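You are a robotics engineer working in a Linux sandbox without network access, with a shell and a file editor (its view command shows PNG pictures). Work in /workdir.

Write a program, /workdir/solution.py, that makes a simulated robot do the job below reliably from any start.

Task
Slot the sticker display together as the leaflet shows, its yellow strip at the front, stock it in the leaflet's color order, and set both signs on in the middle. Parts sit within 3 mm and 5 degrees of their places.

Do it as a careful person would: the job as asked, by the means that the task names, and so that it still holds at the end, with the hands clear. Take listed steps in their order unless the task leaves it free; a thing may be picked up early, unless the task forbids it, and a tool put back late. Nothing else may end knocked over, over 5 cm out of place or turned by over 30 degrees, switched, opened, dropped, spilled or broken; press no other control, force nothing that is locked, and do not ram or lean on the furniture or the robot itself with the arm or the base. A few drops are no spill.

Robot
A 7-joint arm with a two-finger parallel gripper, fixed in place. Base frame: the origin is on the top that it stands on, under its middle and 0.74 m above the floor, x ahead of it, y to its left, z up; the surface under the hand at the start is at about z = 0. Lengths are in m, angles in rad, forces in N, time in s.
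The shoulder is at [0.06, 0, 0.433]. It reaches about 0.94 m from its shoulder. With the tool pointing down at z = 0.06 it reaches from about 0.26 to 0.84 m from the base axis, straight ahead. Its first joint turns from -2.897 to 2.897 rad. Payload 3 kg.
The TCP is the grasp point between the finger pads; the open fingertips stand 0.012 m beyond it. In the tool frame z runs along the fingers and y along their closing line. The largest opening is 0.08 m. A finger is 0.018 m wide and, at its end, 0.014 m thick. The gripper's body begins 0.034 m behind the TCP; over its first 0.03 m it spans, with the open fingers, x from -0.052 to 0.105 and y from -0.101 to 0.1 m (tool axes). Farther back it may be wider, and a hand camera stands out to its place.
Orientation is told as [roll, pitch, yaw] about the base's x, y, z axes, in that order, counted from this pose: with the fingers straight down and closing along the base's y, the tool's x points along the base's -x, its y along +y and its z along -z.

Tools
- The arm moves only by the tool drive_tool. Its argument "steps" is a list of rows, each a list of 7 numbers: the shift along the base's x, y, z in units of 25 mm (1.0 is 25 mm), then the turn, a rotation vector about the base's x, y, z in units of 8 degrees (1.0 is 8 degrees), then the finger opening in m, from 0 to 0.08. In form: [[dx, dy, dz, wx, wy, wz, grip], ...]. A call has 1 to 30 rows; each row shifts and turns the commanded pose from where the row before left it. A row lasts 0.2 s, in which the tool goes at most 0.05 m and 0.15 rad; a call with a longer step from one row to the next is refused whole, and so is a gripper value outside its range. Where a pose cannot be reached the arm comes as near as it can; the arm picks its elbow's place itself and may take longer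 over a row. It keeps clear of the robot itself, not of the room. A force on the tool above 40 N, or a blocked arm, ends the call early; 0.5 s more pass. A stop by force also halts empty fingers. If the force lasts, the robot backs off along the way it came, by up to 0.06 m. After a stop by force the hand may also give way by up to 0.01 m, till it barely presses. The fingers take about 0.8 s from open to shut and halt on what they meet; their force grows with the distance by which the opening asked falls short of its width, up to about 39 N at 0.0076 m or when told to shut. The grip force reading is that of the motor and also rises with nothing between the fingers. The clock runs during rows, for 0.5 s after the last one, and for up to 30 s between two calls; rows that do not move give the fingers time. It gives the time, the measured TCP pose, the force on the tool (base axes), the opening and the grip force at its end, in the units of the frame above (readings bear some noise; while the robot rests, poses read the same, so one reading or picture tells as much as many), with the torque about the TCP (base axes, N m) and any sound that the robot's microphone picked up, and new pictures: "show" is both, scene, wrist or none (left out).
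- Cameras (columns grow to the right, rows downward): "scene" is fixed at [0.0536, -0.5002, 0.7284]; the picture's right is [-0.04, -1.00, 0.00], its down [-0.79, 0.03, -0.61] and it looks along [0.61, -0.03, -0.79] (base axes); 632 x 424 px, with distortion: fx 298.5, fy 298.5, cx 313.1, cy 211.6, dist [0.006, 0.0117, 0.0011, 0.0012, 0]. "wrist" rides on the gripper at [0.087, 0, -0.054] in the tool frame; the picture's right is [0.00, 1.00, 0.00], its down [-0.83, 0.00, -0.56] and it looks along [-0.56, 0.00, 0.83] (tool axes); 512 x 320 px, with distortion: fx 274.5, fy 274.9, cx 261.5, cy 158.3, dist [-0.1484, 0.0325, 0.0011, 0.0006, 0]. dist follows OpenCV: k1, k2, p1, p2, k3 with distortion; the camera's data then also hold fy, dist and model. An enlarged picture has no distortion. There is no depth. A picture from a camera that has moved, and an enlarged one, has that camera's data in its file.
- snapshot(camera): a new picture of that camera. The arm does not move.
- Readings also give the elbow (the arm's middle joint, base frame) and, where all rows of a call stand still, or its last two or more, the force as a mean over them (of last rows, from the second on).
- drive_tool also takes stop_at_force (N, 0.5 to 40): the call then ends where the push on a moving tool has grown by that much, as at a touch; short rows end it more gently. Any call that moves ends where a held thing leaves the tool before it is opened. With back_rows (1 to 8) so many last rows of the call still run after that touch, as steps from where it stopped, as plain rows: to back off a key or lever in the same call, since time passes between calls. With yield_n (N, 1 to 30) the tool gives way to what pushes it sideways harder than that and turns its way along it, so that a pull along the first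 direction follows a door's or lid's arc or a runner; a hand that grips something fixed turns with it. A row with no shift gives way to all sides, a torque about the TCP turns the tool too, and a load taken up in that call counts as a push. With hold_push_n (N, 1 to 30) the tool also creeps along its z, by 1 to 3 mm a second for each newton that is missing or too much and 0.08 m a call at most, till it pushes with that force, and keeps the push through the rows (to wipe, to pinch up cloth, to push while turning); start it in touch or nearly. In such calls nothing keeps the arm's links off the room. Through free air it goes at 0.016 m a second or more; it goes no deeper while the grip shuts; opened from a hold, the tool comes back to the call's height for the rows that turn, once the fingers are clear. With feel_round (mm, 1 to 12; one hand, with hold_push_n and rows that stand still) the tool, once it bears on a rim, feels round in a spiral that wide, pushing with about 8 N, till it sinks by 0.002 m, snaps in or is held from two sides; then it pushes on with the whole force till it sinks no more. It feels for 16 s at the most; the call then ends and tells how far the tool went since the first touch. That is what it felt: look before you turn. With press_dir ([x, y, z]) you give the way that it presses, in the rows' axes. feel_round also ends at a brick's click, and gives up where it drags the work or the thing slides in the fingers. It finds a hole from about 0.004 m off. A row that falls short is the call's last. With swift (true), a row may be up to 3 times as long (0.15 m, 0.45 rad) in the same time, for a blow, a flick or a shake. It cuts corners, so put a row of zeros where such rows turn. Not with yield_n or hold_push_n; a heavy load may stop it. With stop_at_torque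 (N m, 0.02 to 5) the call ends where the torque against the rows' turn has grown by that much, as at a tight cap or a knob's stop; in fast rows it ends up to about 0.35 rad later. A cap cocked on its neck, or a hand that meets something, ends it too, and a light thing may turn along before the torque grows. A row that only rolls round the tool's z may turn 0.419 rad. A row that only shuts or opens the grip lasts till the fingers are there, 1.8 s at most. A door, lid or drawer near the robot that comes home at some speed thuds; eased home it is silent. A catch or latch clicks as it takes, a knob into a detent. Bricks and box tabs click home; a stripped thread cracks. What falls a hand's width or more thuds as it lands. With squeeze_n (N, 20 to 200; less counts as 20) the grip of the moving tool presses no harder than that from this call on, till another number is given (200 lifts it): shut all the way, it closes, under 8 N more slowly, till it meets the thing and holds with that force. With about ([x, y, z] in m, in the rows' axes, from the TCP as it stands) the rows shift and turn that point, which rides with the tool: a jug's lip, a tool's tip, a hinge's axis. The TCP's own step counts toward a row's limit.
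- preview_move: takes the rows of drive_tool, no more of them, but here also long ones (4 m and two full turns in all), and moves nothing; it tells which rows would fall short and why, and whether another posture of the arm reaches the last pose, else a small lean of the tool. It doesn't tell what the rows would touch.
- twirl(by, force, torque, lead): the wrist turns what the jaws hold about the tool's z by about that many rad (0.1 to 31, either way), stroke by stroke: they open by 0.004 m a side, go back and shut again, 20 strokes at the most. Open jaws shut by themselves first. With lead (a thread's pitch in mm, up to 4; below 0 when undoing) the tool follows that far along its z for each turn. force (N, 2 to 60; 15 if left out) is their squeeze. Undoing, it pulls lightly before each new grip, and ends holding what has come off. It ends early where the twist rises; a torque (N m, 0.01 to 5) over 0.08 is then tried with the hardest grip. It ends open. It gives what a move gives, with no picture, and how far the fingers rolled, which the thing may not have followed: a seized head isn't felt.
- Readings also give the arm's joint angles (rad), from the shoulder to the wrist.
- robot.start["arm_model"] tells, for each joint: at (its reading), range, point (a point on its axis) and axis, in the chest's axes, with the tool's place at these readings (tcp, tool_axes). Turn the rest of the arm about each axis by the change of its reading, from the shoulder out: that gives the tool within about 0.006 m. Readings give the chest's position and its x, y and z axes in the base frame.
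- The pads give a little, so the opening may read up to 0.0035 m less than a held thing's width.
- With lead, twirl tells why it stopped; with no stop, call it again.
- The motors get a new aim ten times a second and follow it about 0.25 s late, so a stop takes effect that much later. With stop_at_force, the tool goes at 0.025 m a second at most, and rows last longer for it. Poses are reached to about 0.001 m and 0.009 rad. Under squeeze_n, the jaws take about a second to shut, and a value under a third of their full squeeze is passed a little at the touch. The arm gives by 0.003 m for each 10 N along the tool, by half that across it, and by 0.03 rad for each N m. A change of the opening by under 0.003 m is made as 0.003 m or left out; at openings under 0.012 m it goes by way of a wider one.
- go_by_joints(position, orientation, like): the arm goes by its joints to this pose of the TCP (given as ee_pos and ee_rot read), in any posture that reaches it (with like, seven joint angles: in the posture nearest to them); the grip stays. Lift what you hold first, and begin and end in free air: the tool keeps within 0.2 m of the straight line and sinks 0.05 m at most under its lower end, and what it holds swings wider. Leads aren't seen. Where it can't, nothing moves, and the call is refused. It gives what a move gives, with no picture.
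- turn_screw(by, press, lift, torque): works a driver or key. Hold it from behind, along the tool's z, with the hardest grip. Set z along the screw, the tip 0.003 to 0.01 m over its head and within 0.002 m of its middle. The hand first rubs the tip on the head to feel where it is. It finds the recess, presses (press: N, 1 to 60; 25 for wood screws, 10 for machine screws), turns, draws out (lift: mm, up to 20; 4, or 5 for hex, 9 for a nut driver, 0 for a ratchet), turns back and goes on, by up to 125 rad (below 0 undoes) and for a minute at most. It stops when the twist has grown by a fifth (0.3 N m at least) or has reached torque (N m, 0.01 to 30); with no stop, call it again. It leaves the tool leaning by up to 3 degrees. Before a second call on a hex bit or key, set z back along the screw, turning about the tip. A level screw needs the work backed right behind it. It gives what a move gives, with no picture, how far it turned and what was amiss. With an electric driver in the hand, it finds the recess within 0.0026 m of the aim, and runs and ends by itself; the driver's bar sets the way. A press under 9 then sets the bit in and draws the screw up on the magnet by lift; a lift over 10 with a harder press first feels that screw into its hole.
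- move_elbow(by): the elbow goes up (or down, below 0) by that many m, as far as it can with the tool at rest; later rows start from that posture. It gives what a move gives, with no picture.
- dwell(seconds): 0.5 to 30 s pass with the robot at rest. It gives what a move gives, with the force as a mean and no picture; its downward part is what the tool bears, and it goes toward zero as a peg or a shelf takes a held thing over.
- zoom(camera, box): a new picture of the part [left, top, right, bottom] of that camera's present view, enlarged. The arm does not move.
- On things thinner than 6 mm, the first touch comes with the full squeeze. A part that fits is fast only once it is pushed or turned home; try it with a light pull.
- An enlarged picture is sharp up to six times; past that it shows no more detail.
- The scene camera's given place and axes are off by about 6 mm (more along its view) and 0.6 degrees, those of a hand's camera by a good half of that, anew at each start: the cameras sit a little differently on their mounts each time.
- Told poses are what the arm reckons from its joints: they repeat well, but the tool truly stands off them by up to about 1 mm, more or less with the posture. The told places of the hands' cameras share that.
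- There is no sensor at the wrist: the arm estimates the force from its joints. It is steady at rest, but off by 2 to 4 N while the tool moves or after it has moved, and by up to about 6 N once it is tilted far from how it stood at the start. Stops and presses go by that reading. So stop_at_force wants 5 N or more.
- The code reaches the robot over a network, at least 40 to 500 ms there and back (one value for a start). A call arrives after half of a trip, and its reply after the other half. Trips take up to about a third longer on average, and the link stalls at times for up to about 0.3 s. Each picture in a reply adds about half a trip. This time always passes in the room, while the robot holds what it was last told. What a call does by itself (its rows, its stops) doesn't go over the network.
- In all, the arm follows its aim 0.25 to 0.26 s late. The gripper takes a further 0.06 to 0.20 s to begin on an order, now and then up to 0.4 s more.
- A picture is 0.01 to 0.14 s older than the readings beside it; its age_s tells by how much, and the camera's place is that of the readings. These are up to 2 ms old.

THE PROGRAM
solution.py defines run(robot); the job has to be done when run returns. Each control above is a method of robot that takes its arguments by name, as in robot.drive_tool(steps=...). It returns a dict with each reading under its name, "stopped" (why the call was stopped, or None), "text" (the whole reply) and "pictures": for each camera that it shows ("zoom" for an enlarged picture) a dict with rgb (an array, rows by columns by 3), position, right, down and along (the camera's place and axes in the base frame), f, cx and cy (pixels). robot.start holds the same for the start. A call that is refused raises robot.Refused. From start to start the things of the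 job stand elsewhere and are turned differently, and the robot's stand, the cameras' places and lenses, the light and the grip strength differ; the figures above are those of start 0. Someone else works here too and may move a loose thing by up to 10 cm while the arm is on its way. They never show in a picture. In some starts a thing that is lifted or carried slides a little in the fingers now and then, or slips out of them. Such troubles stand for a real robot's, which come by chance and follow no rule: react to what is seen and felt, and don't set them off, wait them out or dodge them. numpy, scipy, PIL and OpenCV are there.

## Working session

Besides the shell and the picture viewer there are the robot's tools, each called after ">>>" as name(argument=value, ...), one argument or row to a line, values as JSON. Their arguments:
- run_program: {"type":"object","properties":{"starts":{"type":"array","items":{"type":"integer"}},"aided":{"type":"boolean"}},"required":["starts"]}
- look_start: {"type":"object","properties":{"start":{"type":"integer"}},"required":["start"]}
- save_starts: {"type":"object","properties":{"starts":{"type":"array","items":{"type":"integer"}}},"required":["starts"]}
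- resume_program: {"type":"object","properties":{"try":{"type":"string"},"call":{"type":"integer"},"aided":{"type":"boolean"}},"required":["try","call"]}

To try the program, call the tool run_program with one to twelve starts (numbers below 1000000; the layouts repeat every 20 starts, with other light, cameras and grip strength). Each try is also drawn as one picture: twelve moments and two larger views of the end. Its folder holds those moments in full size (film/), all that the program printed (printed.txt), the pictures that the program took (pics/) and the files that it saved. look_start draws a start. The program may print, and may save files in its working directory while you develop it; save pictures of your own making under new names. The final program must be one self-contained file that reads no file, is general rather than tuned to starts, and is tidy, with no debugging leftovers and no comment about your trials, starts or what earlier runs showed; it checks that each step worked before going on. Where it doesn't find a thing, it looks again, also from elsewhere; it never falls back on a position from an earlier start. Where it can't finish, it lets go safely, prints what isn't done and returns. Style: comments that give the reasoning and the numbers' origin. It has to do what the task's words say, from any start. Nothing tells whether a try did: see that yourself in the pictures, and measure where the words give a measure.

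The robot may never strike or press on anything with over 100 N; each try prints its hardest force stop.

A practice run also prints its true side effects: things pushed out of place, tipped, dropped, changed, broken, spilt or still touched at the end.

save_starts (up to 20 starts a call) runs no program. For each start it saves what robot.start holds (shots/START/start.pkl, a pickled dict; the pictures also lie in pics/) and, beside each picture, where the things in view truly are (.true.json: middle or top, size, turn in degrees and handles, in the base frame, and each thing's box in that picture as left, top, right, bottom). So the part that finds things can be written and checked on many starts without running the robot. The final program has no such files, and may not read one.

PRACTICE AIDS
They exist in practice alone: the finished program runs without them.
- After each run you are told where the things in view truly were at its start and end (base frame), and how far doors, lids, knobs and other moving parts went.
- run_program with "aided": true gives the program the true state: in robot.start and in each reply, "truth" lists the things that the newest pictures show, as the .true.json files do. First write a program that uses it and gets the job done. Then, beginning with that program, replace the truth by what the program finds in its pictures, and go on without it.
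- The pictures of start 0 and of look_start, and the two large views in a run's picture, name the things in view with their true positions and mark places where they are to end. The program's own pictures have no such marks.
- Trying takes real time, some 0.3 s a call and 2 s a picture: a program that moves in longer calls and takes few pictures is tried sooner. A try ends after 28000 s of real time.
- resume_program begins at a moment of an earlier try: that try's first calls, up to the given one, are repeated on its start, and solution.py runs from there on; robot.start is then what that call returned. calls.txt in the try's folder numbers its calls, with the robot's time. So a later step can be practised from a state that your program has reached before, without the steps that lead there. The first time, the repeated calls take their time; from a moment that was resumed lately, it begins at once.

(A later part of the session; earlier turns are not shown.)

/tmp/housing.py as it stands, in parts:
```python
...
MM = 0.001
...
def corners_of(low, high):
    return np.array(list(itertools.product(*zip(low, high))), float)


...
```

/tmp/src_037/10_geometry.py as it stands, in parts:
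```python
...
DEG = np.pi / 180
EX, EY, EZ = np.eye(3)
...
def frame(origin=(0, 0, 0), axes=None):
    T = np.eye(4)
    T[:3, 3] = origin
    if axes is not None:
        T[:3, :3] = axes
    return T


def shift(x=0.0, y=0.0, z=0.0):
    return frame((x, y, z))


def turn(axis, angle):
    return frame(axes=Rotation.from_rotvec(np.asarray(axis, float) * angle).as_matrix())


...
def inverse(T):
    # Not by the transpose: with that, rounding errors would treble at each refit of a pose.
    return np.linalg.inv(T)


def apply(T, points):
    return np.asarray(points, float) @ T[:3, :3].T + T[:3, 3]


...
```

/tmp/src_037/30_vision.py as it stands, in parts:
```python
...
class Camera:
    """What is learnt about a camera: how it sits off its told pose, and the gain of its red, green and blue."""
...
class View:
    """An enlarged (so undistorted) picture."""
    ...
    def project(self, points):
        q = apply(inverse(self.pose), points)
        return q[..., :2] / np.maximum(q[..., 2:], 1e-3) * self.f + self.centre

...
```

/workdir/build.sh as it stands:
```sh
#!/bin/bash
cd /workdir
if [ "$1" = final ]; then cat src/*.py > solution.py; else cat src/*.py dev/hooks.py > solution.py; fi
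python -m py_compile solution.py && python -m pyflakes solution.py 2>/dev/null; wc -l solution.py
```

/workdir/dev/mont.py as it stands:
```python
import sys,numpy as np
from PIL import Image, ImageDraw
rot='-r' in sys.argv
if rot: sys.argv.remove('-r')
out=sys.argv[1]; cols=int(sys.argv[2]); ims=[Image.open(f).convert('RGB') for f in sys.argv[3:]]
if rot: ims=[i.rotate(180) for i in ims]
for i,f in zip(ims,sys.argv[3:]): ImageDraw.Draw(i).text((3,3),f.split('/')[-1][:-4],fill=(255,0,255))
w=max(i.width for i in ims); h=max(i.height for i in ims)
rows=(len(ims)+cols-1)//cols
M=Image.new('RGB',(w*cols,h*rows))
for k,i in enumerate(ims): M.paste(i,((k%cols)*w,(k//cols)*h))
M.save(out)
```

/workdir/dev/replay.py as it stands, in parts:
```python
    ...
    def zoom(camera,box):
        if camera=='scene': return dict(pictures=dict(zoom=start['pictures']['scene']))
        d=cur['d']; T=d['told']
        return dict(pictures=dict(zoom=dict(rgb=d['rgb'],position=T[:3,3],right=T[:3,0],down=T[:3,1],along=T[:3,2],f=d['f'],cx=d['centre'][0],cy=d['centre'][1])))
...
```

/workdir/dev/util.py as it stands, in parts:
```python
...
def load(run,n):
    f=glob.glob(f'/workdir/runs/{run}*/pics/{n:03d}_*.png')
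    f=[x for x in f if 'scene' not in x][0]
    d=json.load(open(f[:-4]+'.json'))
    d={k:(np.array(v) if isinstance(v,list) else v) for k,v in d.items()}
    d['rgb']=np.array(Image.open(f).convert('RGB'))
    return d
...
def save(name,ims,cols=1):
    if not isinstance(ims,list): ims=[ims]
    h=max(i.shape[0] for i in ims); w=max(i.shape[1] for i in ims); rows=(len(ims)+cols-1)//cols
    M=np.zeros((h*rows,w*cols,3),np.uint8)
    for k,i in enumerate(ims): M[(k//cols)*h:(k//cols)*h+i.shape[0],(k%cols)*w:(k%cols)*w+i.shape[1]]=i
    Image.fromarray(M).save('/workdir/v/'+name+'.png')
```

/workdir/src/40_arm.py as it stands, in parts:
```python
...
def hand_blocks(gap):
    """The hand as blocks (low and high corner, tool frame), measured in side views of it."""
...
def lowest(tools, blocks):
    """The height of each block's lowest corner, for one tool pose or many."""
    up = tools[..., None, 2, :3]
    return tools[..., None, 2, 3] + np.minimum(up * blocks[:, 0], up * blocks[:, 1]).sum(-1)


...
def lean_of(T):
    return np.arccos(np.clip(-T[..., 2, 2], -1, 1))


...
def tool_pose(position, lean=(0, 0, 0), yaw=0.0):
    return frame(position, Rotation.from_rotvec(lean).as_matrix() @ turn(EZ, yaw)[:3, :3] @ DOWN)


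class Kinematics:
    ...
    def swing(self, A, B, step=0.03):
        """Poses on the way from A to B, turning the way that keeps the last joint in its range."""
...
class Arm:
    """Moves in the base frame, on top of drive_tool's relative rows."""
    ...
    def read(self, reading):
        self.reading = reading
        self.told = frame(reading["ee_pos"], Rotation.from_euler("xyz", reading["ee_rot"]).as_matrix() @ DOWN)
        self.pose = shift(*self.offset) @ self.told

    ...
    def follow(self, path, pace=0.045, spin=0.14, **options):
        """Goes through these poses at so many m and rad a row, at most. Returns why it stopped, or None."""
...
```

```bash
cd /workdir && cat /tmp/housing.py; cat runs/045*/log.txt | cut -c1-220 | head -40; ls runs/045*; grep -n "low step\|LOW STEP\|short\|took\|STUDIED\|LOST" runs/044_start189/log.txt | cut -c1-260 | head -50
```

```text
"""Slots the sticker display together, stocks it in the leaflet's colour order and sets both signs on.

The hand camera surveys the mat and reads the leaflet. Each part is then carried to its place in the leaflet's
order, with a look before the grip, a look at it in the fingers, a way in by touch and a look at the result.
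What is in the hand's way, has fallen or has been moved is found and carried by the same means.
"""

import collections
import contextlib
import functools
import itertools

import cv2
import numpy as np
from scipy.ndimage import distance_transform_edt, maximum_filter1d
from scipy.optimize import linear_sum_assignment
from scipy.spatial import ConvexHull
from scipy.spatial.transform import Rotation

MM = 0.001
DEG = np.pi / 180
EX, EY, EZ = np.eye(3)


# ----------------------------------------------------------------------------
# Frames: 4 x 4 matrices, metres
# ----------------------------------------------------------------------------

def frame(origin=(0, 0, 0), axes=None):
    T = np.eye(4)
    T[:3, 3] = origin
    if axes is not None:
        T[:3, :3] = axes
    return T


def shift(x=0.0, y=0.0, z=0.0):
    return frame((x, y, z))


def turn(axis, angle):
    return frame(axes=Rotation.from_rotvec(np.asarray(axis, float) * angle).as_matrix())


def twist(six):
    """The frame for a shift (three numbers) and a rotation vector (three more); or many at once."""
    six = np.array(six, float)
    T = np.zeros(six.shape[:-1] + (4, 4))
    T[..., :3, :3] = Rotation.from_rotvec(six[..., 3:].reshape(-1, 3)).as_matrix().reshape(T[..., :3, :3].shape)
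    T[..., :3, 3], T[..., 3, 3] = six[..., :3], 1
    return T


def untwist(T):
    return np.r_[T[:3, 3], Rotation.from_matrix(T[:3, :3]).as_rotvec()]


def inverse(T):
    # Not by the transpose: with that, rounding errors would treble at each refit of a pose.
    return np.linalg.inv(T)


def apply(T, points):
    return np.asarray(points, float) @ T[:3, :3].T + T[:3, 3]


def unit(v):
    v = np.asarray(v, float)
    return v / np.maximum(np.linalg.norm(v, axis=-1, keepdims=True), 1e-12)


def heading(v):
    return np.arctan2(v[1], v[0])


def levelled(T, z):
    """The frame set upright at this height; its place on the table and its heading stay."""
    return frame([*T[:2, 3], z]) @ turn(EZ, heading(T[:3, 0]))


def apart(A, B):
    """Distance and angle between two frames."""
    six = untwist(inverse(A) @ B)
    return np.linalg.norm(six[:3]), np.linalg.norm(six[3:])


def between(A, B, share):
    """The frame that share of the way from A to B, on a straight line and the short way round."""
    spin = Rotation.from_matrix(B[:3, :3] @ A[:3, :3].T).as_rotvec()
    return frame(A[:3, 3] + share * (B[:3, 3] - A[:3, 3]),
                 Rotation.from_rotvec(share * spin).as_matrix() @ A[:3, :3])


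def corners_of(low, high):
    return np.array(list(itertools.product(*zip(low, high))), float)


def distances_to_blocks(points, blocks):
    """From each point to the nearest block (low and high corner); zero if it lies inside."""
    outside = np.maximum(0, np.maximum(blocks[:, None, 0] - points, points - blocks[:, None, 1]))
    return np.sqrt((outside ** 2).sum(2).min(0))


def scatter(count, dimensions):
    """Evenly spread points in the unit square or cube (an additive recurrence: no grid, no clumps)."""
    root = 2.0
    for _ in range(20):
        root = (1 + root) ** (1 / (dimensions + 1))
    return (0.5 + np.outer(np.arange(count), root ** -np.arange(1, dimensions + 1.0))) % 1


class Shape:
    """A rigid thing in its own frame, built in millimetres and kept in metres.

    It has four descriptions: points along its edges and coloured specks on its faces (both
    are matched with pictures), convex solids (they hide what is behind them) and points on
    its skin (for clearances).
    """

    def __init__(self, colour, speck_area=4.0):
        self.colour = colour
        self.speck_area = speck_area
        self.edge_step = 0.4 * speck_area ** 0.5
        # One row per edge point: place, direction, the normals of the two faces that meet
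        # there, and the way to the brighter side where that is known.
        self.edges = np.zeros((0, 5, 3))
        self.specks = np.zeros((0, 2, 3))     # place and normal
        self.paints = np.zeros(0, "U8")       # each speck's colour
        self.solids = []
        self.skin = np.zeros((0, 3))
        self.vertices = np.zeros((0, 3))

    def edge(self, a, b, normal, other, bright=(0, 0, 0)):
        count = max(1, int(np.linalg.norm(b - a) / self.edge_step))
        rows = np.empty((count, 5, 3))
        rows[:, 0] = (a + np.outer((np.arange(count) + 0.5) / count, b - a)) * MM
        rows[:, 1:] = [unit(b - a), normal, other, bright]
        self.edges = np.concatenate([self.edges, rows])

    @staticmethod
    def within(outline, normal, points):
        flat = np.delete(np.eye(3), np.argmax(abs(normal)), axis=1)
        polygon = (outline @ flat).astype(np.float32)
        return np.array([cv2.pointPolygonTest(polygon, tuple(p), False) >= 0 for p in points @ flat], bool)

    def face(self, outline, normal):
        outline = np.array(outline)
        u = unit(outline[1] - outline[0]) if len(outline) == 4 else np.eye(3)[np.argmin(abs(normal))]
        axes = np.array([u, np.cross(normal, u)])
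        flat = (outline - outline[0]) @ axes.T
        size = np.ptp(flat, axis=0)
        points = outline[0] + (flat.min(0) + size * scatter(round(size.prod() / self.speck_area), 2)) @ axes
        points = points[self.within(outline, normal, points)]
        rows = np.stack([points * MM, np.tile(normal, (len(points), 1))], 1)
        self.specks = np.concatenate([self.specks, rows])
        self.paints = np.append(self.paints, [self.colour] * len(points))

    def solid(self, vertices):
        vertices, step = np.array(vertices, float), 2 * self.speck_area ** 0.5
        hull = ConvexHull(vertices)
        self.solids.append(np.unique(np.round(hull.equations, 6), axis=0) * [1, 1, 1, MM])
        self.vertices = np.concatenate([self.vertices, vertices * MM])
        points = [self.skin / MM, vertices]
        for triangle in vertices[hull.simplices]:
            a, b, c = min(itertools.permutations(triangle), key=lambda t: np.linalg.norm(t[2] - t[1]))
            for s in np.linspace(0, 1, int(np.linalg.norm(b - a) / step) + 2):
                p, q = a + s * (b - a), a + s * (c - a)
                points.append(np.linspace(p, q, int(np.linalg.norm(q - p) / step) + 2))
        points = np.concatenate(points)
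        _, first = np.unique(np.round(points / (0.7 * step)), axis=0, return_index=True)
        self.skin = np.concatenate([points[first], vertices]) * MM
        return self

    def prism(self, outline, low, high, axis):
        """Edges and faces of an anticlockwise outline drawn out along x (0), y (1) or z (2)."""
        u, v = np.delete(np.eye(3), axis, axis=0)
        w = np.eye(3)[axis]
        points = [a * u + b * v for a, b in outline]
        steps = [np.subtract(q, p) for p, q in zip(outline, outline[1:] + outline[:1])]
        normals = [unit(d[1] * u - d[0] * v) for d in steps]
        for i, p in enumerate(points):
            q = points[(i + 1) % len(points)]
            self.face([p + low * w, q + low * w, q + high * w, p + high * w], normals[i])
            self.edge(p + low * w, q + low * w, normals[i], -w)
            self.edge(p + high * w, q + high * w, normals[i], w)
            if normals[i] @ normals[i - 1] < 0.9:
                self.edge(p + low * w, p + high * w, normals[i], normals[i - 1])
        self.face([p + low * w for p in points], -w)
        self.face([p + high * w for p in points], w)
        return self

    def block(self, low, high):
        (x0, y0, z0), (x1, y1, z1) = low, high
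        return self.prism([(x0, y0), (x1, y0), (x1, y1), (x0, y1)], z0, z1, 2).solid(corners_of(low, high))

    def plate(self, lower, upper, thickness):
        """A sheet in the x-z plane between two profiles, both given from left to right."""
        self.prism(lower + upper[::-1], -thickness / 2, thickness / 2, 1)
        cuts = sorted({x for x, _ in lower + upper})
        for x0, x1 in zip(cuts, cuts[1:]):
            self.solid([(x, y, np.interp(x + nudge, *zip(*profile)))
                        for x, nudge in ((x0, 1e-6), (x1, -1e-6)) for profile in (lower, upper)
                        for y in (-thickness / 2, thickness / 2)])
        return self

    def mark(self, outline, normal, colour, brightness=0):
        """Print or a hole on a face. No colour: any will do. Its rim counts as an edge where the
        inside is known to be brighter (1) or darker (-1) than the outside."""
        outline = np.array(outline, float)
        on = np.nonzero((self.specks[:, 1] @ normal > 0.9)
                        & (abs((self.specks[:, 0] / MM - outline[0]) @ normal) < 0.5))[0]
        self.paints[on[self.within(outline, normal, self.specks[on, 0] / MM)]] = colour
        for a, b in zip(outline, np.roll(outline, -1, axis=0)) if brightness else ():
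            inward = np.cross(normal, unit(b - a))
            self.edge(a, b, normal, normal, brightness * inward * np.sign(inward @ (outline.mean(0) - a)))
        return self

    def colours(self):
        return [self.colour] + sorted(set(self.paints) - {self.colour, ""})

    def probes(self):
        return Probes(self)

    def corners(self):
        return corners_of(self.vertices.min(0), self.vertices.max(0))

    @property
    def bounds(self):
        """The one block that holds it."""
        return self.corners[None, [0, -1]]

    @property
    def size(self):
        return np.ptp(self.vertices, axis=0)

    @property
    def middle(self):
        return self.corners.mean(0)


class Probes:
    """Places at which a picture is asked about a shape: the specks, which should show their
    colour, and a halo 2 mm outside the edges, which should not where an edge is the outline."""

    def __init__(self, shape):
        specks, paints = shape.specks[shape.paints != ""], shape.paints[shape.paints != ""]
        halo = shape.edges[:, 0] + 2 * MM * unit(shape.edges[:, 2] + shape.edges[:, 3])
        hull = ConvexHull(shape.vertices).equations
        outer = ((halo @ hull[:, :3].T + hull[:, 3]).max(1) > MM) & ~shape.edges[:, 4].any(1)
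        self.place = np.r_[specks[:, 0], halo[outer]].astype(np.float32)
        self.normals = [np.r_[specks[:, 1], shape.edges[outer, k]].astype(np.float32) for k in (2, 3)]
        self.paint = np.r_[[shape.colours.index(paint) for paint in paints], [0] * outer.sum()]
        self.sign = np.r_[[1] * len(specks), [-1] * outer.sum()].astype(np.float32)
        # The halo counts as a band 3 mm wide.
        self.area = np.where(self.sign > 0, shape.speck_area, 3 * shape.edge_step).astype(np.float32) * MM ** 2

    def cover(self, eyes, pick=slice(None)):
        """The area that each probe stands for, as seen from each eye."""
        place = self.place[pick]
        first, second = (eyes @ n[pick].T - (place * n[pick]).sum(1) for n in self.normals)
        distance = np.sqrt((eyes ** 2).sum(1)[:, None] - 2 * eyes @ place.T + (place ** 2).sum(1))
        return self.area[pick] * np.where(self.sign[pick] > 0, np.maximum(first, 0) / distance, first * second < 0)


def oblong(centre, length, width, u=EX, v=EY):
    return [np.array(centre) + i * length / 2 * u + j * width / 2 * v
            for i, j in ((-1, -1), (1, -1), (1, 1), (-1, 1))]


def circle(centre, radius, u=EX, v=EY, count=20):
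    return [np.array(centre) + radius * (np.cos(a) * u + np.sin(a) * v)
            for a in np.arange(count) * 2 * np.pi / count]


# ----------------------------------------------------------------------------
# The kit. All sizes (mm) were measured in enlarged pictures of its parts.
# A part's frame sits under its middle, x along it, z up. The display's frame sits on the
# middle of the base's top, x to the right and y to the back as seen from the yellow strip.
# ----------------------------------------------------------------------------

# Brown is sought before orange, as it passes for orange more easily than the other way round.
BOX_COLOURS = ("red", "brown", "orange", "yellow", "green", "teal", "blue", "purple", "pink")
MAT_HEIGHT = 9
BASE_HEIGHT = 18
SIDE_X = 74.55                                # the two slots
SLOT_DEPTH = 8
PEG_Y = (-2.5, 22.0)                          # low step, high step
PEG_HEIGHT = 9
RAIL_Y = (-36.75, -12.25, 12.25, 36.75)       # the sides' notches; the last takes the back panel
RISE = 24                                     # from one tier to the next
BOX_PITCH = 47


def base_shape():
    shape = Shape("wood", 9.0).block((-100, -68, -BASE_HEIGHT), (100, 68, 0))
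    for x in (-SIDE_X, SIDE_X):
        shape.mark(oblong((x, 0, 0), 7.3, 101.1), EZ, "", -1)
    shape.mark(oblong((0, -59.55, 0.4), 150.1, 10.9), EZ, "", -1)
    return shape.mark(oblong((0, -59.55, 0.4), 146.9, 7.8), EZ, "yellow", 1)


def step_shape(height, holes_only=False):
    ends = (-70.75, -11.85, 0), (70.75, 11.85, height)
    shape = Shape("wood").solid(corners_of(*ends)) if holes_only else Shape("wood").block(*ends)
    for x in (-45, 45):
        shape.mark(circle((x, 0, 0), 3.5), -EZ, "", -1).mark(circle((x, 0, height), 3.5), EZ, "", -1)
    return shape


def side_shape():
    upper = []
    for tier, x in enumerate(RAIL_Y):
        top, floor = 30 + RISE * tier, 19 + RISE * tier if tier < 3 else 79
        upper += [(x - 8, top)] if tier else [(-50, top - 3), (-47, top)]
        upper += [(x - 4.4, top), (x - 2.9, top - 1.5), (x - 2.9, floor), (x + 2.9, floor), (x + 2.9, top - 1.5)]
    upper += [(x + 4.4, top), (46, top), (50, top - 4)]
    return Shape("mint").plate([(-50, 2), (-48, 0), (48, 0), (50, 2)], upper, 6)


def rail_shape(height):
    half = [(69.6, 0), (71.1, 1.5), (71.1, height / 2), (77.9, height / 2), (77.9, 1.5), (79.4, 0),
            (86.5, 0), (89.5, 3)]
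    upper = [(-89.5, height - 3), (-86.5, height), (86.5, height), (89.5, height - 3)]
    return Shape("white").plate([(-x, z) for x, z in half[::-1]] + half, upper, 5)


def holder_shape(length):
    """The two bars between which a side or a rail stands on the mat."""
    shape = Shape("wood").solid(corners_of((-length / 2, 3.4, 0), (length / 2, 10, 10)))
    return shape.solid(corners_of((-length / 2, -10, 0), (length / 2, -3.4, 10)))


def box_shape(colour):
    shape = Shape(colour).block((-23, -8.5, 0), (23, 8.5, 64))
    for normal in (EY, -EY):
        # The white ring lies nearer the top, so it tells which end is up.
        shape.mark(circle(8.5 * normal + 41 * EZ, 17.5, EX, EZ), normal, "white", 1)
        shape.mark(circle(8.5 * normal + 41 * EZ, 11.5, EX, EZ), normal, "")
        shape.mark(oblong(8.5 * normal + 12 * EZ, 38, 8, EX, EZ), normal, "")
    return shape


def sign_shape(colour, leg, width, height, picture):
< truncated lines 347-411 >
...-34), (11, inner + 26.5, -16))]
    blocks = finger + [((x0, -y1, z0), (x1, -y0, z1)) for (x0, y0, z0), (x1, y1, z1) in finger]
    blocks += [((-24, -102, -60), (24, 102, -34)),              # body
               ((-33, -104, -130), (33, 104, -60)),
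               ((-53, -45, -93), (-26, 45, -55)),               # housing behind it
               ((69, -14, -91), (106, 14, -54)),                # camera
               ((30, -7, -106), (80, 7, -70)),                  # its stalk
               ((-60, -60, -280), (60, 60, -105))]              # wrist
    return np.array(blocks, float) * MM


def distances_to_wrist(points, tool):
    """The forearm ends in a knob of 0.055 m radius, 0.207 m behind the TCP and 0.122 m off the tool's axis.
    Which way it stands off depends on the elbow, which the arm places itself, so all ways count."""
    offsets = points - tool[:3, 3] + 0.207 * tool[:3, 2]
    along = offsets @ tool[:3, 2]
    aside = np.sqrt(np.maximum((offsets ** 2).sum(1) - along ** 2, 0.122 ** 2))
    return np.hypot(aside - 0.122, along) - 0.055


def lowest(tools, blocks):
    """The height of each block's lowest corner, for one tool pose or many."""
    up = tools[..., None, 2, :3]
    return tools[..., None, 2, 3] + np.minimum(up * blocks[:, 0], up * blocks[:, 1]).sum(-1)


@functools.cache
def fingers_shape(gap):
    """The fingers (gap in mm) and the body as the hand camera sees them: they hide things, and the
    rim of each black pad is a landmark on the tool."""
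    shape = Shape("white", 1000.0)
    for low, high in hand_blocks(gap * MM)[:9] / MM:
        shape.solid(corners_of(low - [1, 0.4, 0], high + [0, 0.4, 0]))
    shape.edge_step = 0.2
    for out in (EY, -EY):
        corner = 9 * EX + (gap / 2 + 9.4) * out + 9.4 * EZ
        shape.edge(corner - EZ, corner - 14 * EZ, EX, EX, bright=out)
        shape.edge(corner - out, corner - 9 * out, EX, EX, bright=EZ)
    return shape


def lean_of(T):
    return np.arccos(np.clip(-T[..., 2, 2], -1, 1))


def yaw_of(T):
    """What is left of a tool pose without its lean: a turn about the vertical."""
    return np.arctan2(-T[..., 1, 0] - T[..., 0, 1], T[..., 1, 1] - T[..., 0, 0])


def tool_pose(position, lean=(0, 0, 0), yaw=0.0):
    return frame(position, Rotation.from_rotvec(lean).as_matrix() @ turn(EZ, yaw)[:3, :3] @ DOWN)


class Kinematics:
    """The chain that robot.start describes. It only sorts out poses that the arm can't take."""

    def __init__(self, start):
        model, chest = start["arm_model"], np.array(start["chest position"])
        self.at = np.array(model["at"])
        self.low, self.high = np.array(model["range"]).T
        self.middle = (self.low + self.high) / 2
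        self.points = np.array(model["point"]) + chest
        self.axes = unit(model["axis"])
        self.tool = frame(model["tcp"] + chest, Rotation.from_matrix(np.transpose(model["tool_axes"])).as_matrix())
        self.shoulder = self.points[1]
        wrist = apply(inverse(self.tool), self.points[5])
        self.wrist_back, self.wrist_aside = -wrist[2], np.linalg.norm(wrist[:2])
        folded = self.at + (np.arange(7) == 3) * (self.high[3] - 0.1 - self.at[3])
        self.nearest = np.linalg.norm(self.forward(folded[None])[1][0, 5] - self.shoulder)

    def forward(self, joints):
        """Tool poses, and each joint's point and axis, for rows of joint angles."""
        R, t = np.tile(np.eye(3), (len(joints), 1, 1)), np.zeros((len(joints), 3))
        points, axes = [], []
        for i, (point, axis) in enumerate(zip(self.points, self.axes)):
            points.append(R @ point + t)
            axes.append(R @ axis)
            R = R @ Rotation.from_rotvec(np.outer(joints[:, i] - self.at[i], axis)).as_matrix()
            t = points[-1] - R @ point
        tools = np.tile(np.eye(4), (len(joints), 1, 1))
        tools[:, :3, :3], tools[:, :3, 3] = R @ self.tool[:3, :3], R @ self.tool[:3, 3] + t
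        return tools, np.stack(points, 1), np.stack(axes, 1)

    def wrist_turn(self, T):
        """The last joint's angle for this pose, roughly; it has no wrap inside its range."""
        angle = np.arctan2(T[..., 1, 3] - self.shoulder[1], T[..., 0, 3] - self.shoulder[0]) - yaw_of(T)
        return self.middle[6] + (angle - self.middle[6] + np.pi) % (2 * np.pi) - np.pi

    def solve(self, poses, spare=0.06):
        """Joint angles with the elbow up, and whether each pose is reached, spare rad off the stops."""
        poses = np.array(poses)
        joints = np.array([[heading(T[:3, 3] - self.shoulder), 0.5, 0, 1.9, 0, 0.7, self.wrist_turn(T)]
                           for T in poses])
        low, high = self.low + spare, self.high - spare
        low[3] = 0.5    # the arm is straight at 0.47: beyond that the elbow would snap through
        for k in range(40):
            tools, points, axes = self.forward(joints)
            spin = Rotation.from_matrix(poses[:, :3, :3] @ tools[:, :3, :3].transpose(0, 2, 1)).as_rotvec()
            error = np.c_[poses[:, :3, 3] - tools[:, :3, 3], 0.2 * spin]
            reached = np.linalg.norm(error, axis=1) < 0.001
            if reached.all():
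                break
            J = np.concatenate([np.cross(axes, tools[:, None, :3, 3] - points), 0.2 * axes], 2)
            ease = np.where((joints <= low) | (joints >= high), 0.2, 1.0) * [1, 1, 0.3, 1, 0.6, 1, 1]
            J = J * ease[:, :, None]
            damped = J.transpose(0, 2, 1) @ J + (2e-3 if k < 8 else 5e-5) * np.eye(6)
            step = ease * (J @ np.linalg.solve(damped, error[:, :, None]))[:, :, 0]
            step *= np.minimum(1, 0.4 / np.maximum(abs(step).max(1, keepdims=True), 1e-9))
            joints = np.clip(joints + step, low, high)
        return joints, reached

    def eased(self, T, most=45 * DEG):
        """Near its own base the arm can't fold enough for an upright hand: this leans it outward as far as needed."""
        out = unit((T[:3, 3] - self.shoulder) * [1, 1, 0])
        for lean in np.arange(0, np.clip(most, 0.01, 45 * DEG), 1.5 * DEG):
            axes = turn(np.cross(EZ, out), lean)[:3, :3] @ T[:3, :3]
            along = axes[:, 2]
            wrist = T[:3, 3] - self.wrist_back * along - self.wrist_aside * unit(out - (out @ along) * along)
            if np.linalg.norm(wrist - self.shoulder) > self.nearest:
                break
        return frame(T[:3, 3], axes)

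    def swing(self, A, B, step=0.03):
        """Poses on the way from A to B, turning the way that keeps the last joint in its range."""
        ends = [np.r_[T[:3, 3], unit(np.cross(-EZ, T[:3, 2])) * lean_of(T), self.wrist_turn(T)] for T in (A, B)]
        change = ends[1] - ends[0]
        count = 1 + int(max(np.linalg.norm(change[:3]), 0.25 * np.linalg.norm(change[3:])) / step)
        return [tool_pose(e[:3], e[3:6], heading(e[:3] - self.shoulder) - e[6])
                for e in np.linspace(*ends, count + 1)[1:]]


class Arm:
    """Moves in the base frame, on top of drive_tool's relative rows."""

    def __init__(self, robot):
        self.robot = robot
        self.chain = Kinematics(robot.start)
        self.grip = OPEN
        self.offset = np.zeros(3)     # from the readings to where the pictures put the hand
        self.read(robot.start)
        # Rows add to the commanded pose, which no reading tells. The hand stands up to 0.5 mm off it, anew
        # after each move, so rows reckoned from the readings would add that error to the next one.
        self.aim = self.told

    def read(self, reading):
        self.reading = reading
        self.told = frame(reading["ee_pos"], Rotation.from_euler("xyz", reading["ee_rot"]).as_matrix() @ DOWN)
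        self.pose = shift(*self.offset) @ self.told

    @property
    def gap(self):
        return self.reading["finger_gap"]

    @property
    def commanded(self):
        return shift(*self.offset) @ self.aim

    def drive(self, ends, **options):
        """One call, with a row for each of these poses (as the readings would tell them)."""
        legs = list(itertools.pairwise([self.aim, *ends]))
        rows = [[*(B - A)[:3, 3] / ROW_SHIFT, *untwist(B @ inverse(A))[3:] / ROW_TURN, self.grip] for A, B in legs]
        self.read(self.robot.drive_tool(steps=np.array(rows).tolist(), **options))
        stopped = self.reading["stopped"]
        if not stopped:
            self.aim = ends[-1]
        elif "row's line" in stopped:
            spots = [between(A, B, share) for A, B in legs for share in np.linspace(0, 1, 6)]
            self.aim = min(spots, key=lambda T: np.linalg.norm((T - self.told)[:3, 3]))
        else:
            self.aim = self.told
        return stopped

    def follow(self, path, pace=0.045, spin=0.14, **options):
        """Goes through these poses at so many m and rad a row, at most. Returns why it stopped, or None."""
        ends, feeling = [self.aim], "stop_at_force" in options
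        path = shift(*-self.offset) @ np.array(path)
        for T, following in itertools.zip_longest(path, path[1:]):
            last = ends[-1]
            need = (np.array(apart(last, T)) / [pace, spin]).max()
            # In free air, a corner gets a row's end but a gentle bend needn't.
            if feeling or following is None or need > 0.5 or (
                    need > 0.02 and unit((T - last)[:3, 3]) @ unit((following - T)[:3, 3]) < 0.95):
                ends += [between(last, T, share) for share in np.linspace(0, 1, 2 + int(need))[1:]]
        for first in range(1, len(ends), 30):
            if self.drive(ends[first:first + 30], **options):
                return self.reading["stopped"]
        if not feeling:     # the readings slowly correct the aim; twice their scatter off, they overrule it
            off = (np.array(apart(self.aim, self.told)) / [0.0008, 0.007]).max()
            self.aim = between(self.aim, self.told, max(0.2, 1 - 1 / max(off, 1)))
        return None

    def set_grip(self, opening, **options):
        self.grip = float(np.clip(opening, 0, OPEN))
        self.drive([self.aim], **options)

    def unwind(self):
        """Takes the plainest posture for the present pose: the elbow straight over the line to the hand."""
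        with contextlib.suppress(self.robot.Refused):
            self.read(self.robot.go_by_joints(position=self.reading["ee_pos"], orientation=self.reading["ee_rot"],
                                              like=[0, 0, 0, 2.0, 0, 0.8, 0]))
            self.aim = self.told


def run(robot):
    arm=Arm(robot)
    B=frame((0.555,-0.131,0.027),turn(EZ,45*DEG)[:3,:3])
    arm.grip=0.02
    def pose(lean,x,y,z):
        # the hand's body lies toward the base's -x from the TCP; housing (-x of the tool) down
        zt=np.array([np.sin(lean*DEG),0,-np.cos(lean*DEG)]); xt=np.array([np.cos(lean*DEG),0,np.sin(lean*DEG)])
        return B@frame((x,y,z),np.transpose([xt,np.cross(zt,xt),zt]))
    first=True
    for lean,x,y in ((45,0.135,0.008),(45,0.150,0.008),(45,0.158,0.008),(45,0.164,0.008),(45,0.170,0.008),(45,0.176,0.008),(52,0.14,0.008),(40,0.14,0.008),(58,0.14,0.008)):
        up=pose(lean,x,y,0.05)
        if first:
            hi=shift(z=0.2)@up
            arm.follow(arm.chain.swing(arm.pose,hi)); first=False
        arm.follow([up]); arm.follow([pose(lean,x,y,0.016)],pace=0.01,stop_at_force=8)
        s=arm.follow([pose(lean,x,y,-0.012)],pace=0.0008,stop_at_force=6)
        T=inverse(B)@arm.pose
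        print(lean,x,y,'tcp',(T[:3,3]*1000).round(1),'lean %.1f'%(lean_of(T)/DEG),bool(s),np.round(arm.reading['contact_force'],1),'tip %.1f'%(lowest(T,hand_blocks(0.02))[0]*1000+18),'edge in tool',(apply(inverse(T),(0.1,y,0))*1000).round(1))
        arm.follow([up])
calls.txt
film
film.png
pics
printed.txt
solution.py
3:[ 25   77s] LOW STEP real 154 cpu 25 j3 -0.5
7:[ 33   89s]   took low step (0 0 21) w 24 open 35 gap 22.9 lean 0 roll 0 price 3.15 r 0.39  TRUE-est (0 1 0) tilt 0/0 yaw 0
9:[ 34   92s]   LOST low step
12:[ 36   95s] LOW STEP real 176 cpu 27 j3 -0.6
13:[ 38   99s]   seek low step True (394.5 -177.4 20.5)  TRUE-est (1 -1 10) tilt 108/90 yaw 1
15:[ 48  131s]   STUDIED low step True [0.9, 1.82] at (-145 79 4) up [-0.1   0.95 -0.3 ]  TRUE-est (-0 1 -0) tilt 108/107 yaw -0
16:[ 48  131s]   plan low step cpu 5.9 high step
19:[ 50  142s]   plan low step cpu 6.0 high step
22:[ 56  155s]   took high step (0 0 46) w 24 open 42 gap 23.2 lean 10 roll 0 price 4.13 r 0.32  TRUE-est (-1 1 0) tilt 0/0 yaw 0
24:[ 57  158s]   LOST high step
27:[ 59  160s] LOW STEP real 247 cpu 45 j3 1.9
30:[ 70  194s]   STUDIED high step True [1.87, 1.87] at (-236 123 -6) up [ 0.  1. -0.]  TRUE-est (-1 0 0) tilt 90/90 yaw -0
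31:[ 70  194s]   plan low step cpu 6.1 high step
33:[ 73  214s]   plan low step cpu 5.7 high step
36:[ 79  226s]   took high step (-25 9 24) w 48 open 57 gap 47.7 lean 0 roll 0 price 4.99 r 0.38  TRUE-est (-0 1 0) tilt 90/90 yaw -0
40:[ 84  241s] LOW STEP real 323 cpu 61 j3 0.1
41:[ 84  241s]   plan low step cpu 3.6 low step
42:[ 86  249s]   track low step True merit 1.18 (-10.7 -2.8 -5.3)(0.0 -0.1 0.0)  TRUE-est (-10 5 1) tilt 90/107 yaw 0
45:[ 86  249s]   plan low step cpu 3.5 low step
48:[ 92  259s]   took low step (45 12 12) w 24 open 30 gap 23.6 lean 35 roll 0 price 6.35 r 0.43  TRUE-est (-10 5 1) tilt 90/107 yaw 0
52:[ 97  274s] LOW STEP real 377 cpu 70 j3 0.5
54:[103  290s] TROUBLE in move : the arm fell 5 mm and 0 degrees short (stopped in row 5: the force on the tool changed by as much as was asked; the commanded pose now lies on the row's line, as far along as the tool got)
57:[105  294s] LOW STEP real 395 cpu 72 j3 0.1
58:[112  318s]   STUDIED low step True [1.81, 1.85] at (209 -42 -6) up [0. 1. 0.]  TRUE-est (1 1 0) tilt 90/90 yaw -0
59:[112  318s]   plan low step cpu 2.7 low step
61:[114  326s]   plan low step cpu 2.9 low step
63:[117  333s] TROUBLE in move : the arm fell 5 mm and 0 degrees short (stopped in row 5: the force on the tool changed by as much as was asked; the commanded pose now lies on the row's line, as far along as the tool got)
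66:[119  337s] LOW STEP real 437 cpu 79 j3 0.1
67:[126  360s]   STUDIED low step True [1.81, 1.85] at (209 -42 -6) up [0. 1. 0.]  TRUE-est (1 1 0) tilt 90/90 yaw -0
68:[126  360s]   plan low step cpu 2.8 low step
69:[128  369s]   plan low step cpu 2.8 low step
71:[131  376s] TROUBLE in move : the arm fell 5 mm and 1 degrees short (stopped in row 5: the force on the tool changed by as much as was asked; the commanded pose now lies on the row's line, as far along as the tool got)
74:[133  380s] LOW STEP real 477 cpu 86 j3 0.1
75:[140  404s]   STUDIED low step True [1.81, 1.86] at (209 -42 -6) up [-0.  1. -0.]  TRUE-est (1 1 0) tilt 90/90 yaw -0
76:[140  404s]   plan low step cpu 5.7 low step
77:[142  415s]   plan low step cpu 5.4 low step
79:[145  425s] TROUBLE in move : the arm fell 4 mm and 1 degrees short (stopped in row 5: the force on the tool changed by as much as was asked; the commanded pose now lies on the row's line, as far along as the tool got)cat: 'runs/045*/log.txt': No such file or directory
```

```bash
cd /workdir && cat runs/045*/printed.txt | cut -c1-220
```

```text
45 0.135 0.008 tcp [134.9   8.3   5.7] lean 44.9 True [-1.  -2.   3.7] tip 8.8 edge in tool [-28.7   0.4 -20.6]
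45 0.15 0.008 tcp [150.8   7.7   5.3] lean 44.6 True [2.3 0.  1.7] tip 8.4 edge in tool [-39.9  -0.2 -31.9]
45 0.158 0.008 tcp [158.    7.8   5.5] lean 44.7 True [-1.4  0.9  2.8] tip 8.7 edge in tool [-45.1   0.  -36.9]
45 0.164 0.008 tcp [164.4   7.7   5.5] lean 44.5 True [ 0.1 -1.1 -0.9] tip 8.6 edge in tool [-49.8  -0.3 -41.2]
45 0.17 0.008 tcp [171.8   7.6   2.2] lean 44.9 True [ 0.7 -0.1  1.3] tip 5.3 edge in tool [-52.4  -0.5 -49.1]
45 0.176 0.008 tcp [176.4   7.4  -2.1] lean 45.0 True [ 0.7 -1.6  1.2] tip 1.0 edge in tool [-52.6  -0.8 -55.5]
52 0.14 0.008 tcp [141.    7.6  11.6] lean 52.0 True [0.4 0.  2.2] tip 15.1 edge in tool [-34.4  -0.4 -25.2]
40 0.14 0.008 tcp [140.8   7.3  -1.9] lean 39.9 True [ 0.7 -0.3  3.5] tip 1.1 edge in tool [-30.1  -0.7 -27.6]
58 0.14 0.008 tcp [141.5   7.4  17.7] lean 57.8 True [ 1.2 -0.5  3.3] tip 21.7 edge in tool [-37.1  -0.7 -25.7]
```

```bash
cd /workdir && cat runs/045*/calls.txt | head -3; ls runs | tail -3; cat src/10_geometry.py src/40_arm.py > solution.py && cat >> solution.py <<'E'
def run(robot):
    from PIL import Image
    arm=Arm(robot)
    B=frame((0.555,-0.131,0.027),turn(EZ,45*DEG)[:3,:3])
    arm.grip=0.02
    def pose(lean,x,y,z):
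        zt=np.array([np.sin(lean*DEG),0,-np.cos(lean*DEG)]); xt=np.array([np.cos(lean*DEG),0,np.sin(lean*DEG)])
        return B@frame((x,y,z),np.transpose([xt,np.cross(zt,xt),zt]))
    # pictures of the housing, near the scene camera
    S=robot.start['pictures']['scene']; eye=np.array(S['position']); R=np.array([S['right'],S['down'],S['along']])
    for k,(yaw,lean) in enumerate(((0,0),(90,0),(0,50))):
        p=np.array([0.33,-0.42,0.42])
        T=tool_pose(p,(0,lean*DEG,0),(yaw+180)*DEG) if not k==1 else tool_pose(p,(0,0,0),-90*DEG)
        if k==2: T=tool_pose(p,(0,-40*DEG,0),0)
        if k==0: T=tool_pose(p,(0,0,0),0)
        arm.follow(arm.chain.swing(arm.pose,T))
        c=R@(apply(arm.pose,(0,0,-0.05))-eye); u=c[:2]/c[2]*S['f']+[S['cx'],S['cy']]
        u=np.clip(u,(120,80),(512,344))
        robot.zoom(camera='scene',box=[int(u[0]-120),int(u[1]-80),int(u[0]+120),int(u[1]+80)])
    first=True
    for lean,x,y in [(47,0.155,s*(0.068+d)) for s in (1,-1) for d in (0.0,0.012,0.022,0.032,0.042)]:
        up=pose(lean,x,y,0.05)
        if first:
            hi=shift(z=0.2)@up
            arm.follow(arm.chain.swing(arm.pose,hi)); first=False
        arm.follow([up]); arm.follow([pose(lean,x,y,0.016)],pace=0.01,stop_at_force=8)
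        s=arm.follow([pose(lean,x,y,-0.012)],pace=0.0008,stop_at_force=6)
        T=inverse(B)@arm.pose
        print(lean,x,y,'tcp',(T[:3,3]*1000).round(1),'lean %.1f'%(lean_of(T)/DEG),bool(s),np.round(arm.reading['contact_force'],1),'tip %.1f'%(lowest(T,hand_blocks(0.02))[0]*1000+18))
        arm.follow([up])
E
ls runs/045*/film | head -3
```

```text
1 5.9 s drive_tool
2 7.5 s drive_tool
3 9.5 s drive_tool
044_start194
044_start195
045_start9
00_0s.png
01_6s.png
02_14s.png
```

```bash
cd /workdir && ls -d runs/045*; python3 dev/mont.py a 1 runs/045*/film.png
```

```text
runs/045_start9Traceback (most recent call last):
    format = EXTENSION[ext]
             ~~~~~~~~~^^^^^
KeyError: ''

The above exception was the direct cause of the following exception:

Traceback (most recent call last):
  File "/workdir/dev/mont.py", line 12, in <module>
    M.save(out)
    ~~~~~~^^^^^
ValueError: unknown file extension: 
```

View /workdir/v/a.png

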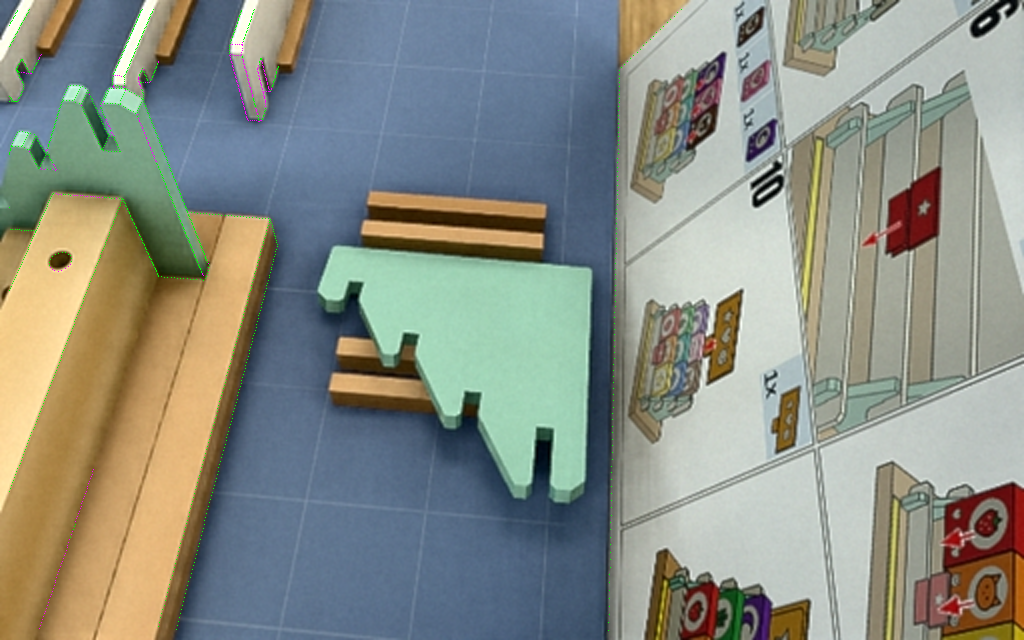

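>>> run_program(
  starts=[9],
)

```text
start 9: the program ran to its end; ended at 106 s after 53 calls; force stops 0; side effects: none; picture: runs/046_start9/film.png
truly, at the start (base frame, m): low step middle [0.304, -0.233, 0.021], turned 45.0 degrees; high step middle [0.262, -0.191, 0.033], turned 45.0 degrees; stepped side middle [0.38, -0.112, 0.06], turned 45.0 degrees; stepped side middle [0.426, -0.066, 0.06], turned 45.0 degrees; slotted rail middle [0.463, -0.393, 0.02], turned 45.0 degrees; slotted rail middle [0.424, -0.354, 0.02], turned 45.0 degrees; slotted rail middle [0.385, -0.315, 0.02], turned 45.0 degrees; back panel middle [0.346, -0.276, 0.032], turned 45.0 degrees; red sticker box middle [0.732, 0.182, 0.041], turned -44.0 degrees; orange sticker box middle [0.605, 0.19, 0.041], turned -170.0 degrees; yellow sticker box middle [0.657, 0.091, 0.041], turned 167.0 degrees; green sticker box middle [0.694, 0.223, 0.041], turned 47.0 degrees; teal sticker box middle [0.889, -0.016, 0.041], turned 156.0 degrees; blue sticker box middle [0.657, -0.192, 0.041], turned -136.0 degrees; purple sticker box middle [0.757, 0.094, 0.041], turned -114.0 degrees; pink sticker box middle [0.871, 0.059, 0.041], turned 166.0 degrees
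truly, at the end (base frame, m): low step middle [0.304, -0.233, 0.021], turned 45.0 degrees; high step middle [0.262, -0.191, 0.033], turned 45.0 degrees; stepped side middle [0.38, -0.112, 0.06], turned 45.0 degrees; stepped side middle [0.426, -0.066, 0.06], turned 45.0 degrees; slotted rail middle [0.463, -0.393, 0.02], turned 45.0 degrees; slotted rail middle [0.424, -0.354, 0.02], turned 45.0 degrees; slotted rail middle [0.385, -0.315, 0.02], turned 45.0 degrees; back panel middle [0.347, -0.276, 0.032], turned 45.0 degrees; red sticker box middle [0.732, 0.182, 0.041], turned -44.0 degrees; orange sticker box middle [0.605, 0.189, 0.041], turned -170.0 degrees; yellow sticker box middle [0.657, 0.091, 0.041], turned 167.0 degrees; green sticker box middle [0.694, 0.223, 0.041], turned 47.0 degrees; teal sticker box middle [0.889, -0.016, 0.041], turned 156.0 degrees; blue sticker box middle [0.657, -0.192, 0.041], turned -136.0 degrees; purple sticker box middle [0.757, 0.094, 0.041], turned -114.0 degrees; pink sticker box middle [0.871, 0.059, 0.041], turned 166.0 degrees
47 0.155 0.068 tcp [156.2  67.7  35.3] lean 46.9 True [ 1.2 -0.4 -0.1] tip 38.6
47 0.155 0.08 tcp [157.8  79.2  37.9] lean 47.1 True [1.3 0.1 2.2] tip 41.2
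47 0.155 0.09 tcp [157.8  89.   39.3] lean 47.2 True [ 0.7 -0.1  2. ] tip 42.5
47 0.155 0.1 tcp [156.1  96.4  52.9] lean 47.4 True [ 0.8  0.3 -0.1] tip 56.2
47 0.155 0.11000000000000001 tcp [158.2 108.4  45.9] lean 47.3 True [ 0.6 -2.3  1.4] tip 49.2
47 0.155 -0.068 tcp [156.2 -45.3  16.3] lean 46.3 False [ 0.5 -1.2  2.2] tip 19.6
47 0.155 -0.08 tcp [157.7 -57.8  33.4] lean 45.9 False [ 1.1 -1.   0.8] tip 36.7
47 0.155 -0.09 tcp [157.5 -68.   44.9] lean 45.9 False [0.4 0.  1.2] tip 48.3
47 0.155 -0.1 tcp [157.8 -77.3  52.1] lean 45.5 False [ 1.6 -1.1  1.1] tip 55.4
47 0.155 -0.11000000000000001 tcp [158.  -84.4  63.4] lean 45.7 False [ 0.5 -0.5  0. ] tip 66.8
```

```bash
cd /workdir && ./build.sh final >/dev/null; ls runs/046_start9/pics | head; python3 dev/mont.py v/a.png 2 runs/046_start9/pics/*zoom*.png
```

```text
000_scene.json
000_scene.png
000_wrist.json
000_wrist.png
002_zoom.json
002_zoom.png
005_zoom.json
005_zoom.png
007_zoom.json
007_zoom.png
```

View /workdir/v/a.png

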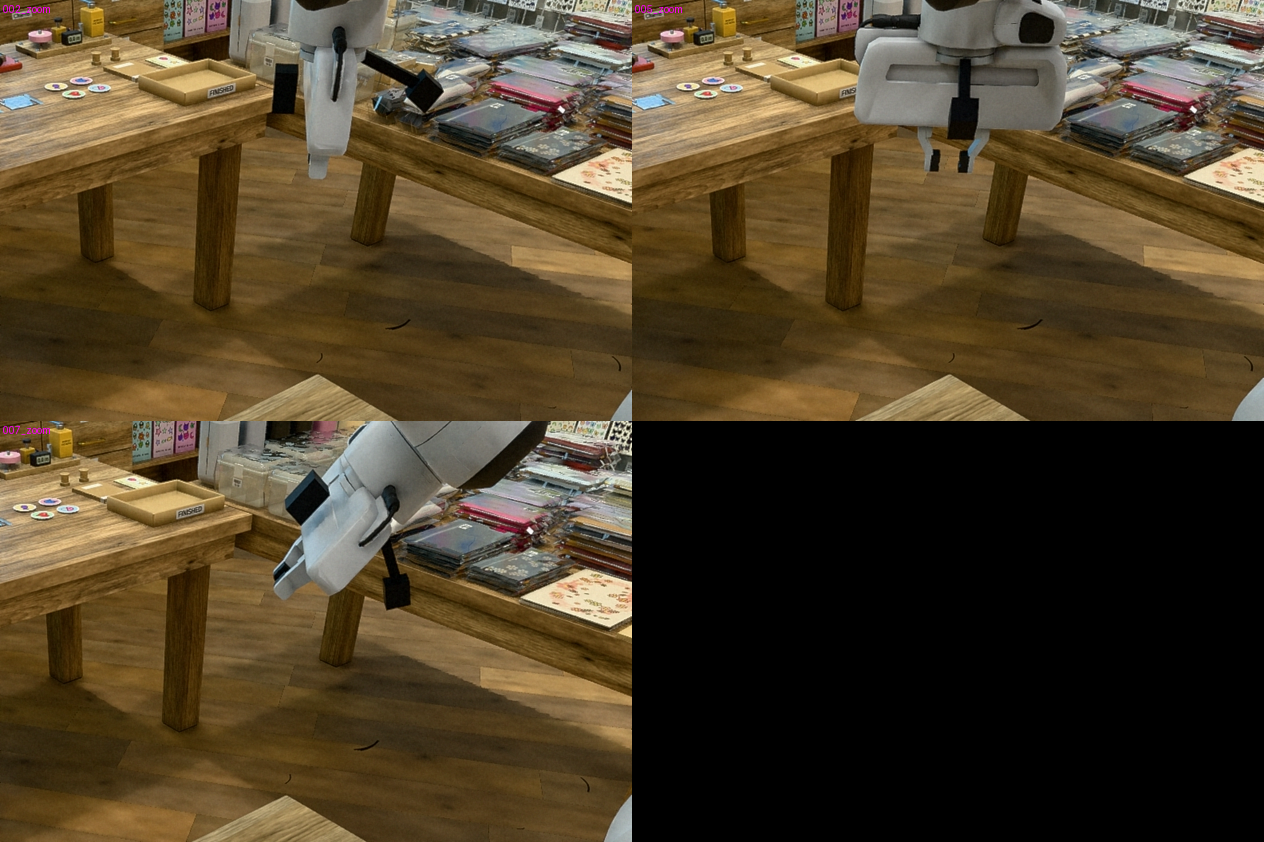

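```bash
cd /workdir && cat src/10_geometry.py src/40_arm.py > solution.py && cat >> solution.py <<'E'
def run(robot):
    import pickle
    arm=Arm(robot)
    arm.grip=0.02
    S=robot.start['pictures']['scene']; eye=np.array(S['position']); R=np.array([S['right'],S['down'],S['along']])
    out=[]
    p=np.array([0.33,-0.42,0.42])
    for T in (tool_pose(p,(0,0,0),0),tool_pose(p,(0,0,0),90*DEG),tool_pose(p,(0,0,0),150*DEG),tool_pose(p,(0,35*DEG,0),170*DEG),tool_pose(p,(0,35*DEG,0),90*DEG)):
        arm.follow(arm.chain.swing(arm.pose,T))
        c=R@(apply(arm.pose,(0,0,-0.05))-eye); u=c[:2]/c[2]*S['f']+[S['cx'],S['cy']]
        u=np.clip(u,(120,80),(512,344))
        z=robot.zoom(camera='scene',box=[int(u[0]-120),int(u[1]-80),int(u[0]+120),int(u[1]+80)])['pictures']['zoom']
        out.append((arm.pose,z))
    pickle.dump(out,open('hand.pkl','wb'))
E
```

```text
(no output)
```

>>> run_program(
  starts=[9],
)

```text
start 9: the program ran to its end; ended at 31 s after 12 calls; force stops 0; side effects: none; picture: runs/047_start9/film.png
truly, at the start (base frame, m): low step middle [0.304, -0.233, 0.021], turned 45.0 degrees; high step middle [0.262, -0.191, 0.033], turned 45.0 degrees; stepped side middle [0.38, -0.112, 0.06], turned 45.0 degrees; stepped side middle [0.426, -0.066, 0.06], turned 45.0 degrees; slotted rail middle [0.463, -0.393, 0.02], turned 45.0 degrees; slotted rail middle [0.424, -0.354, 0.02], turned 45.0 degrees; slotted rail middle [0.385, -0.315, 0.02], turned 45.0 degrees; back panel middle [0.346, -0.276, 0.032], turned 45.0 degrees; red sticker box middle [0.732, 0.182, 0.041], turned -44.0 degrees; orange sticker box middle [0.605, 0.19, 0.041], turned -170.0 degrees; yellow sticker box middle [0.657, 0.091, 0.041],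 turned 167.0 degrees; green sticker box middle [0.694, 0.223, 0.041], turned 47.0 degrees; teal sticker box middle [0.889, -0.016, 0.041], turned 156.0 degrees; blue sticker box middle [0.657, -0.192, 0.041], turned -136.0 degrees; purple sticker box middle [0.757, 0.094, 0.041], turned -114.0 degrees; pink sticker box middle [0.871, 0.059, 0.041], turned 166.0 degrees
truly, at the end (base frame, m): low step middle [0.304, -0.233, 0.021], turned 45.0 degrees; high step middle [0.262, -0.191, 0.033], turned 45.0 degrees; stepped side middle [0.38, -0.112, 0.06], turned 45.0 degrees; stepped side middle [0.426, -0.066, 0.06], turned 45.0 degrees; slotted rail middle [0.463, -0.393, 0.02], turned 45.0 degrees; slotted rail middle [0.424, -0.354, 0.02], turned 45.0 degrees; slotted rail middle [0.385, -0.315, 0.02], turned 45.0 degrees; back panel middle [0.346, -0.276, 0.032], turned 45.0 degrees; red sticker box middle [0.732, 0.182, 0.041], turned -44.0 degrees; orange sticker box middle [0.605, 0.19, 0.041], turned -170.0 degrees; yellow sticker box middle [0.657, 0.091, 0.041], turned 167.0 degrees; green sticker box middle [0.694, 0.223, 0.041], turned 47.0 degrees; teal sticker box middle [0.889, -0.016, 0.041], turned 156.0 degrees; blue sticker box middle [0.657, -0.192, 0.041], turned -136.0 degrees; purple sticker box middle [0.757, 0.094, 0.041], turned -114.0 degrees; pink sticker box middle [0.871, 0.059, 0.041], turned 166.0 degrees
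```

```bash
cd /workdir && ./build.sh final >/dev/null; cat > /tmp/h.py <<'E'
exec(open('/workdir/dev/off.py').read().split("if __name__")[0])
ims=[]
for T,z in pickle.load(open('/workdir/runs/047_start9/hand.pkl','rb')):
    v=View(z,Camera()); im=cv2.resize(np.array(z['rgb'],np.uint8),None,fx=2,fy=2,interpolation=cv2.INTER_CUBIC)
    for lo,hi,col in ((( -53,-45,-93),(-26,45,-44),(255,0,255)),((-24,-102,-60),(24,102,-34),(0,255,0))):
        c=corners_of(lo,hi)*MM; u=(v.project(apply(T,c))+.5)*2-.5
        for i,j in itertools.combinations(range(8),2):
            if bin(i^j).count('1')==1: cv2.line(im,tuple(u[i].round().astype(int)),tuple(u[j].round().astype(int)),col,1)
    c=((v.project(apply(T,(0,0,-0.06)))+.5)*2).astype(int); im=np.pad(im,((300,300),(300,300),(0,0)))
    ims.append(im[c[1]+300-200:c[1]+300+200,c[0]+300-260:c[0]+300+260])
save('a',ims[1:],2)
E
python3 /tmp/h.py
```

```text
(no output)
```

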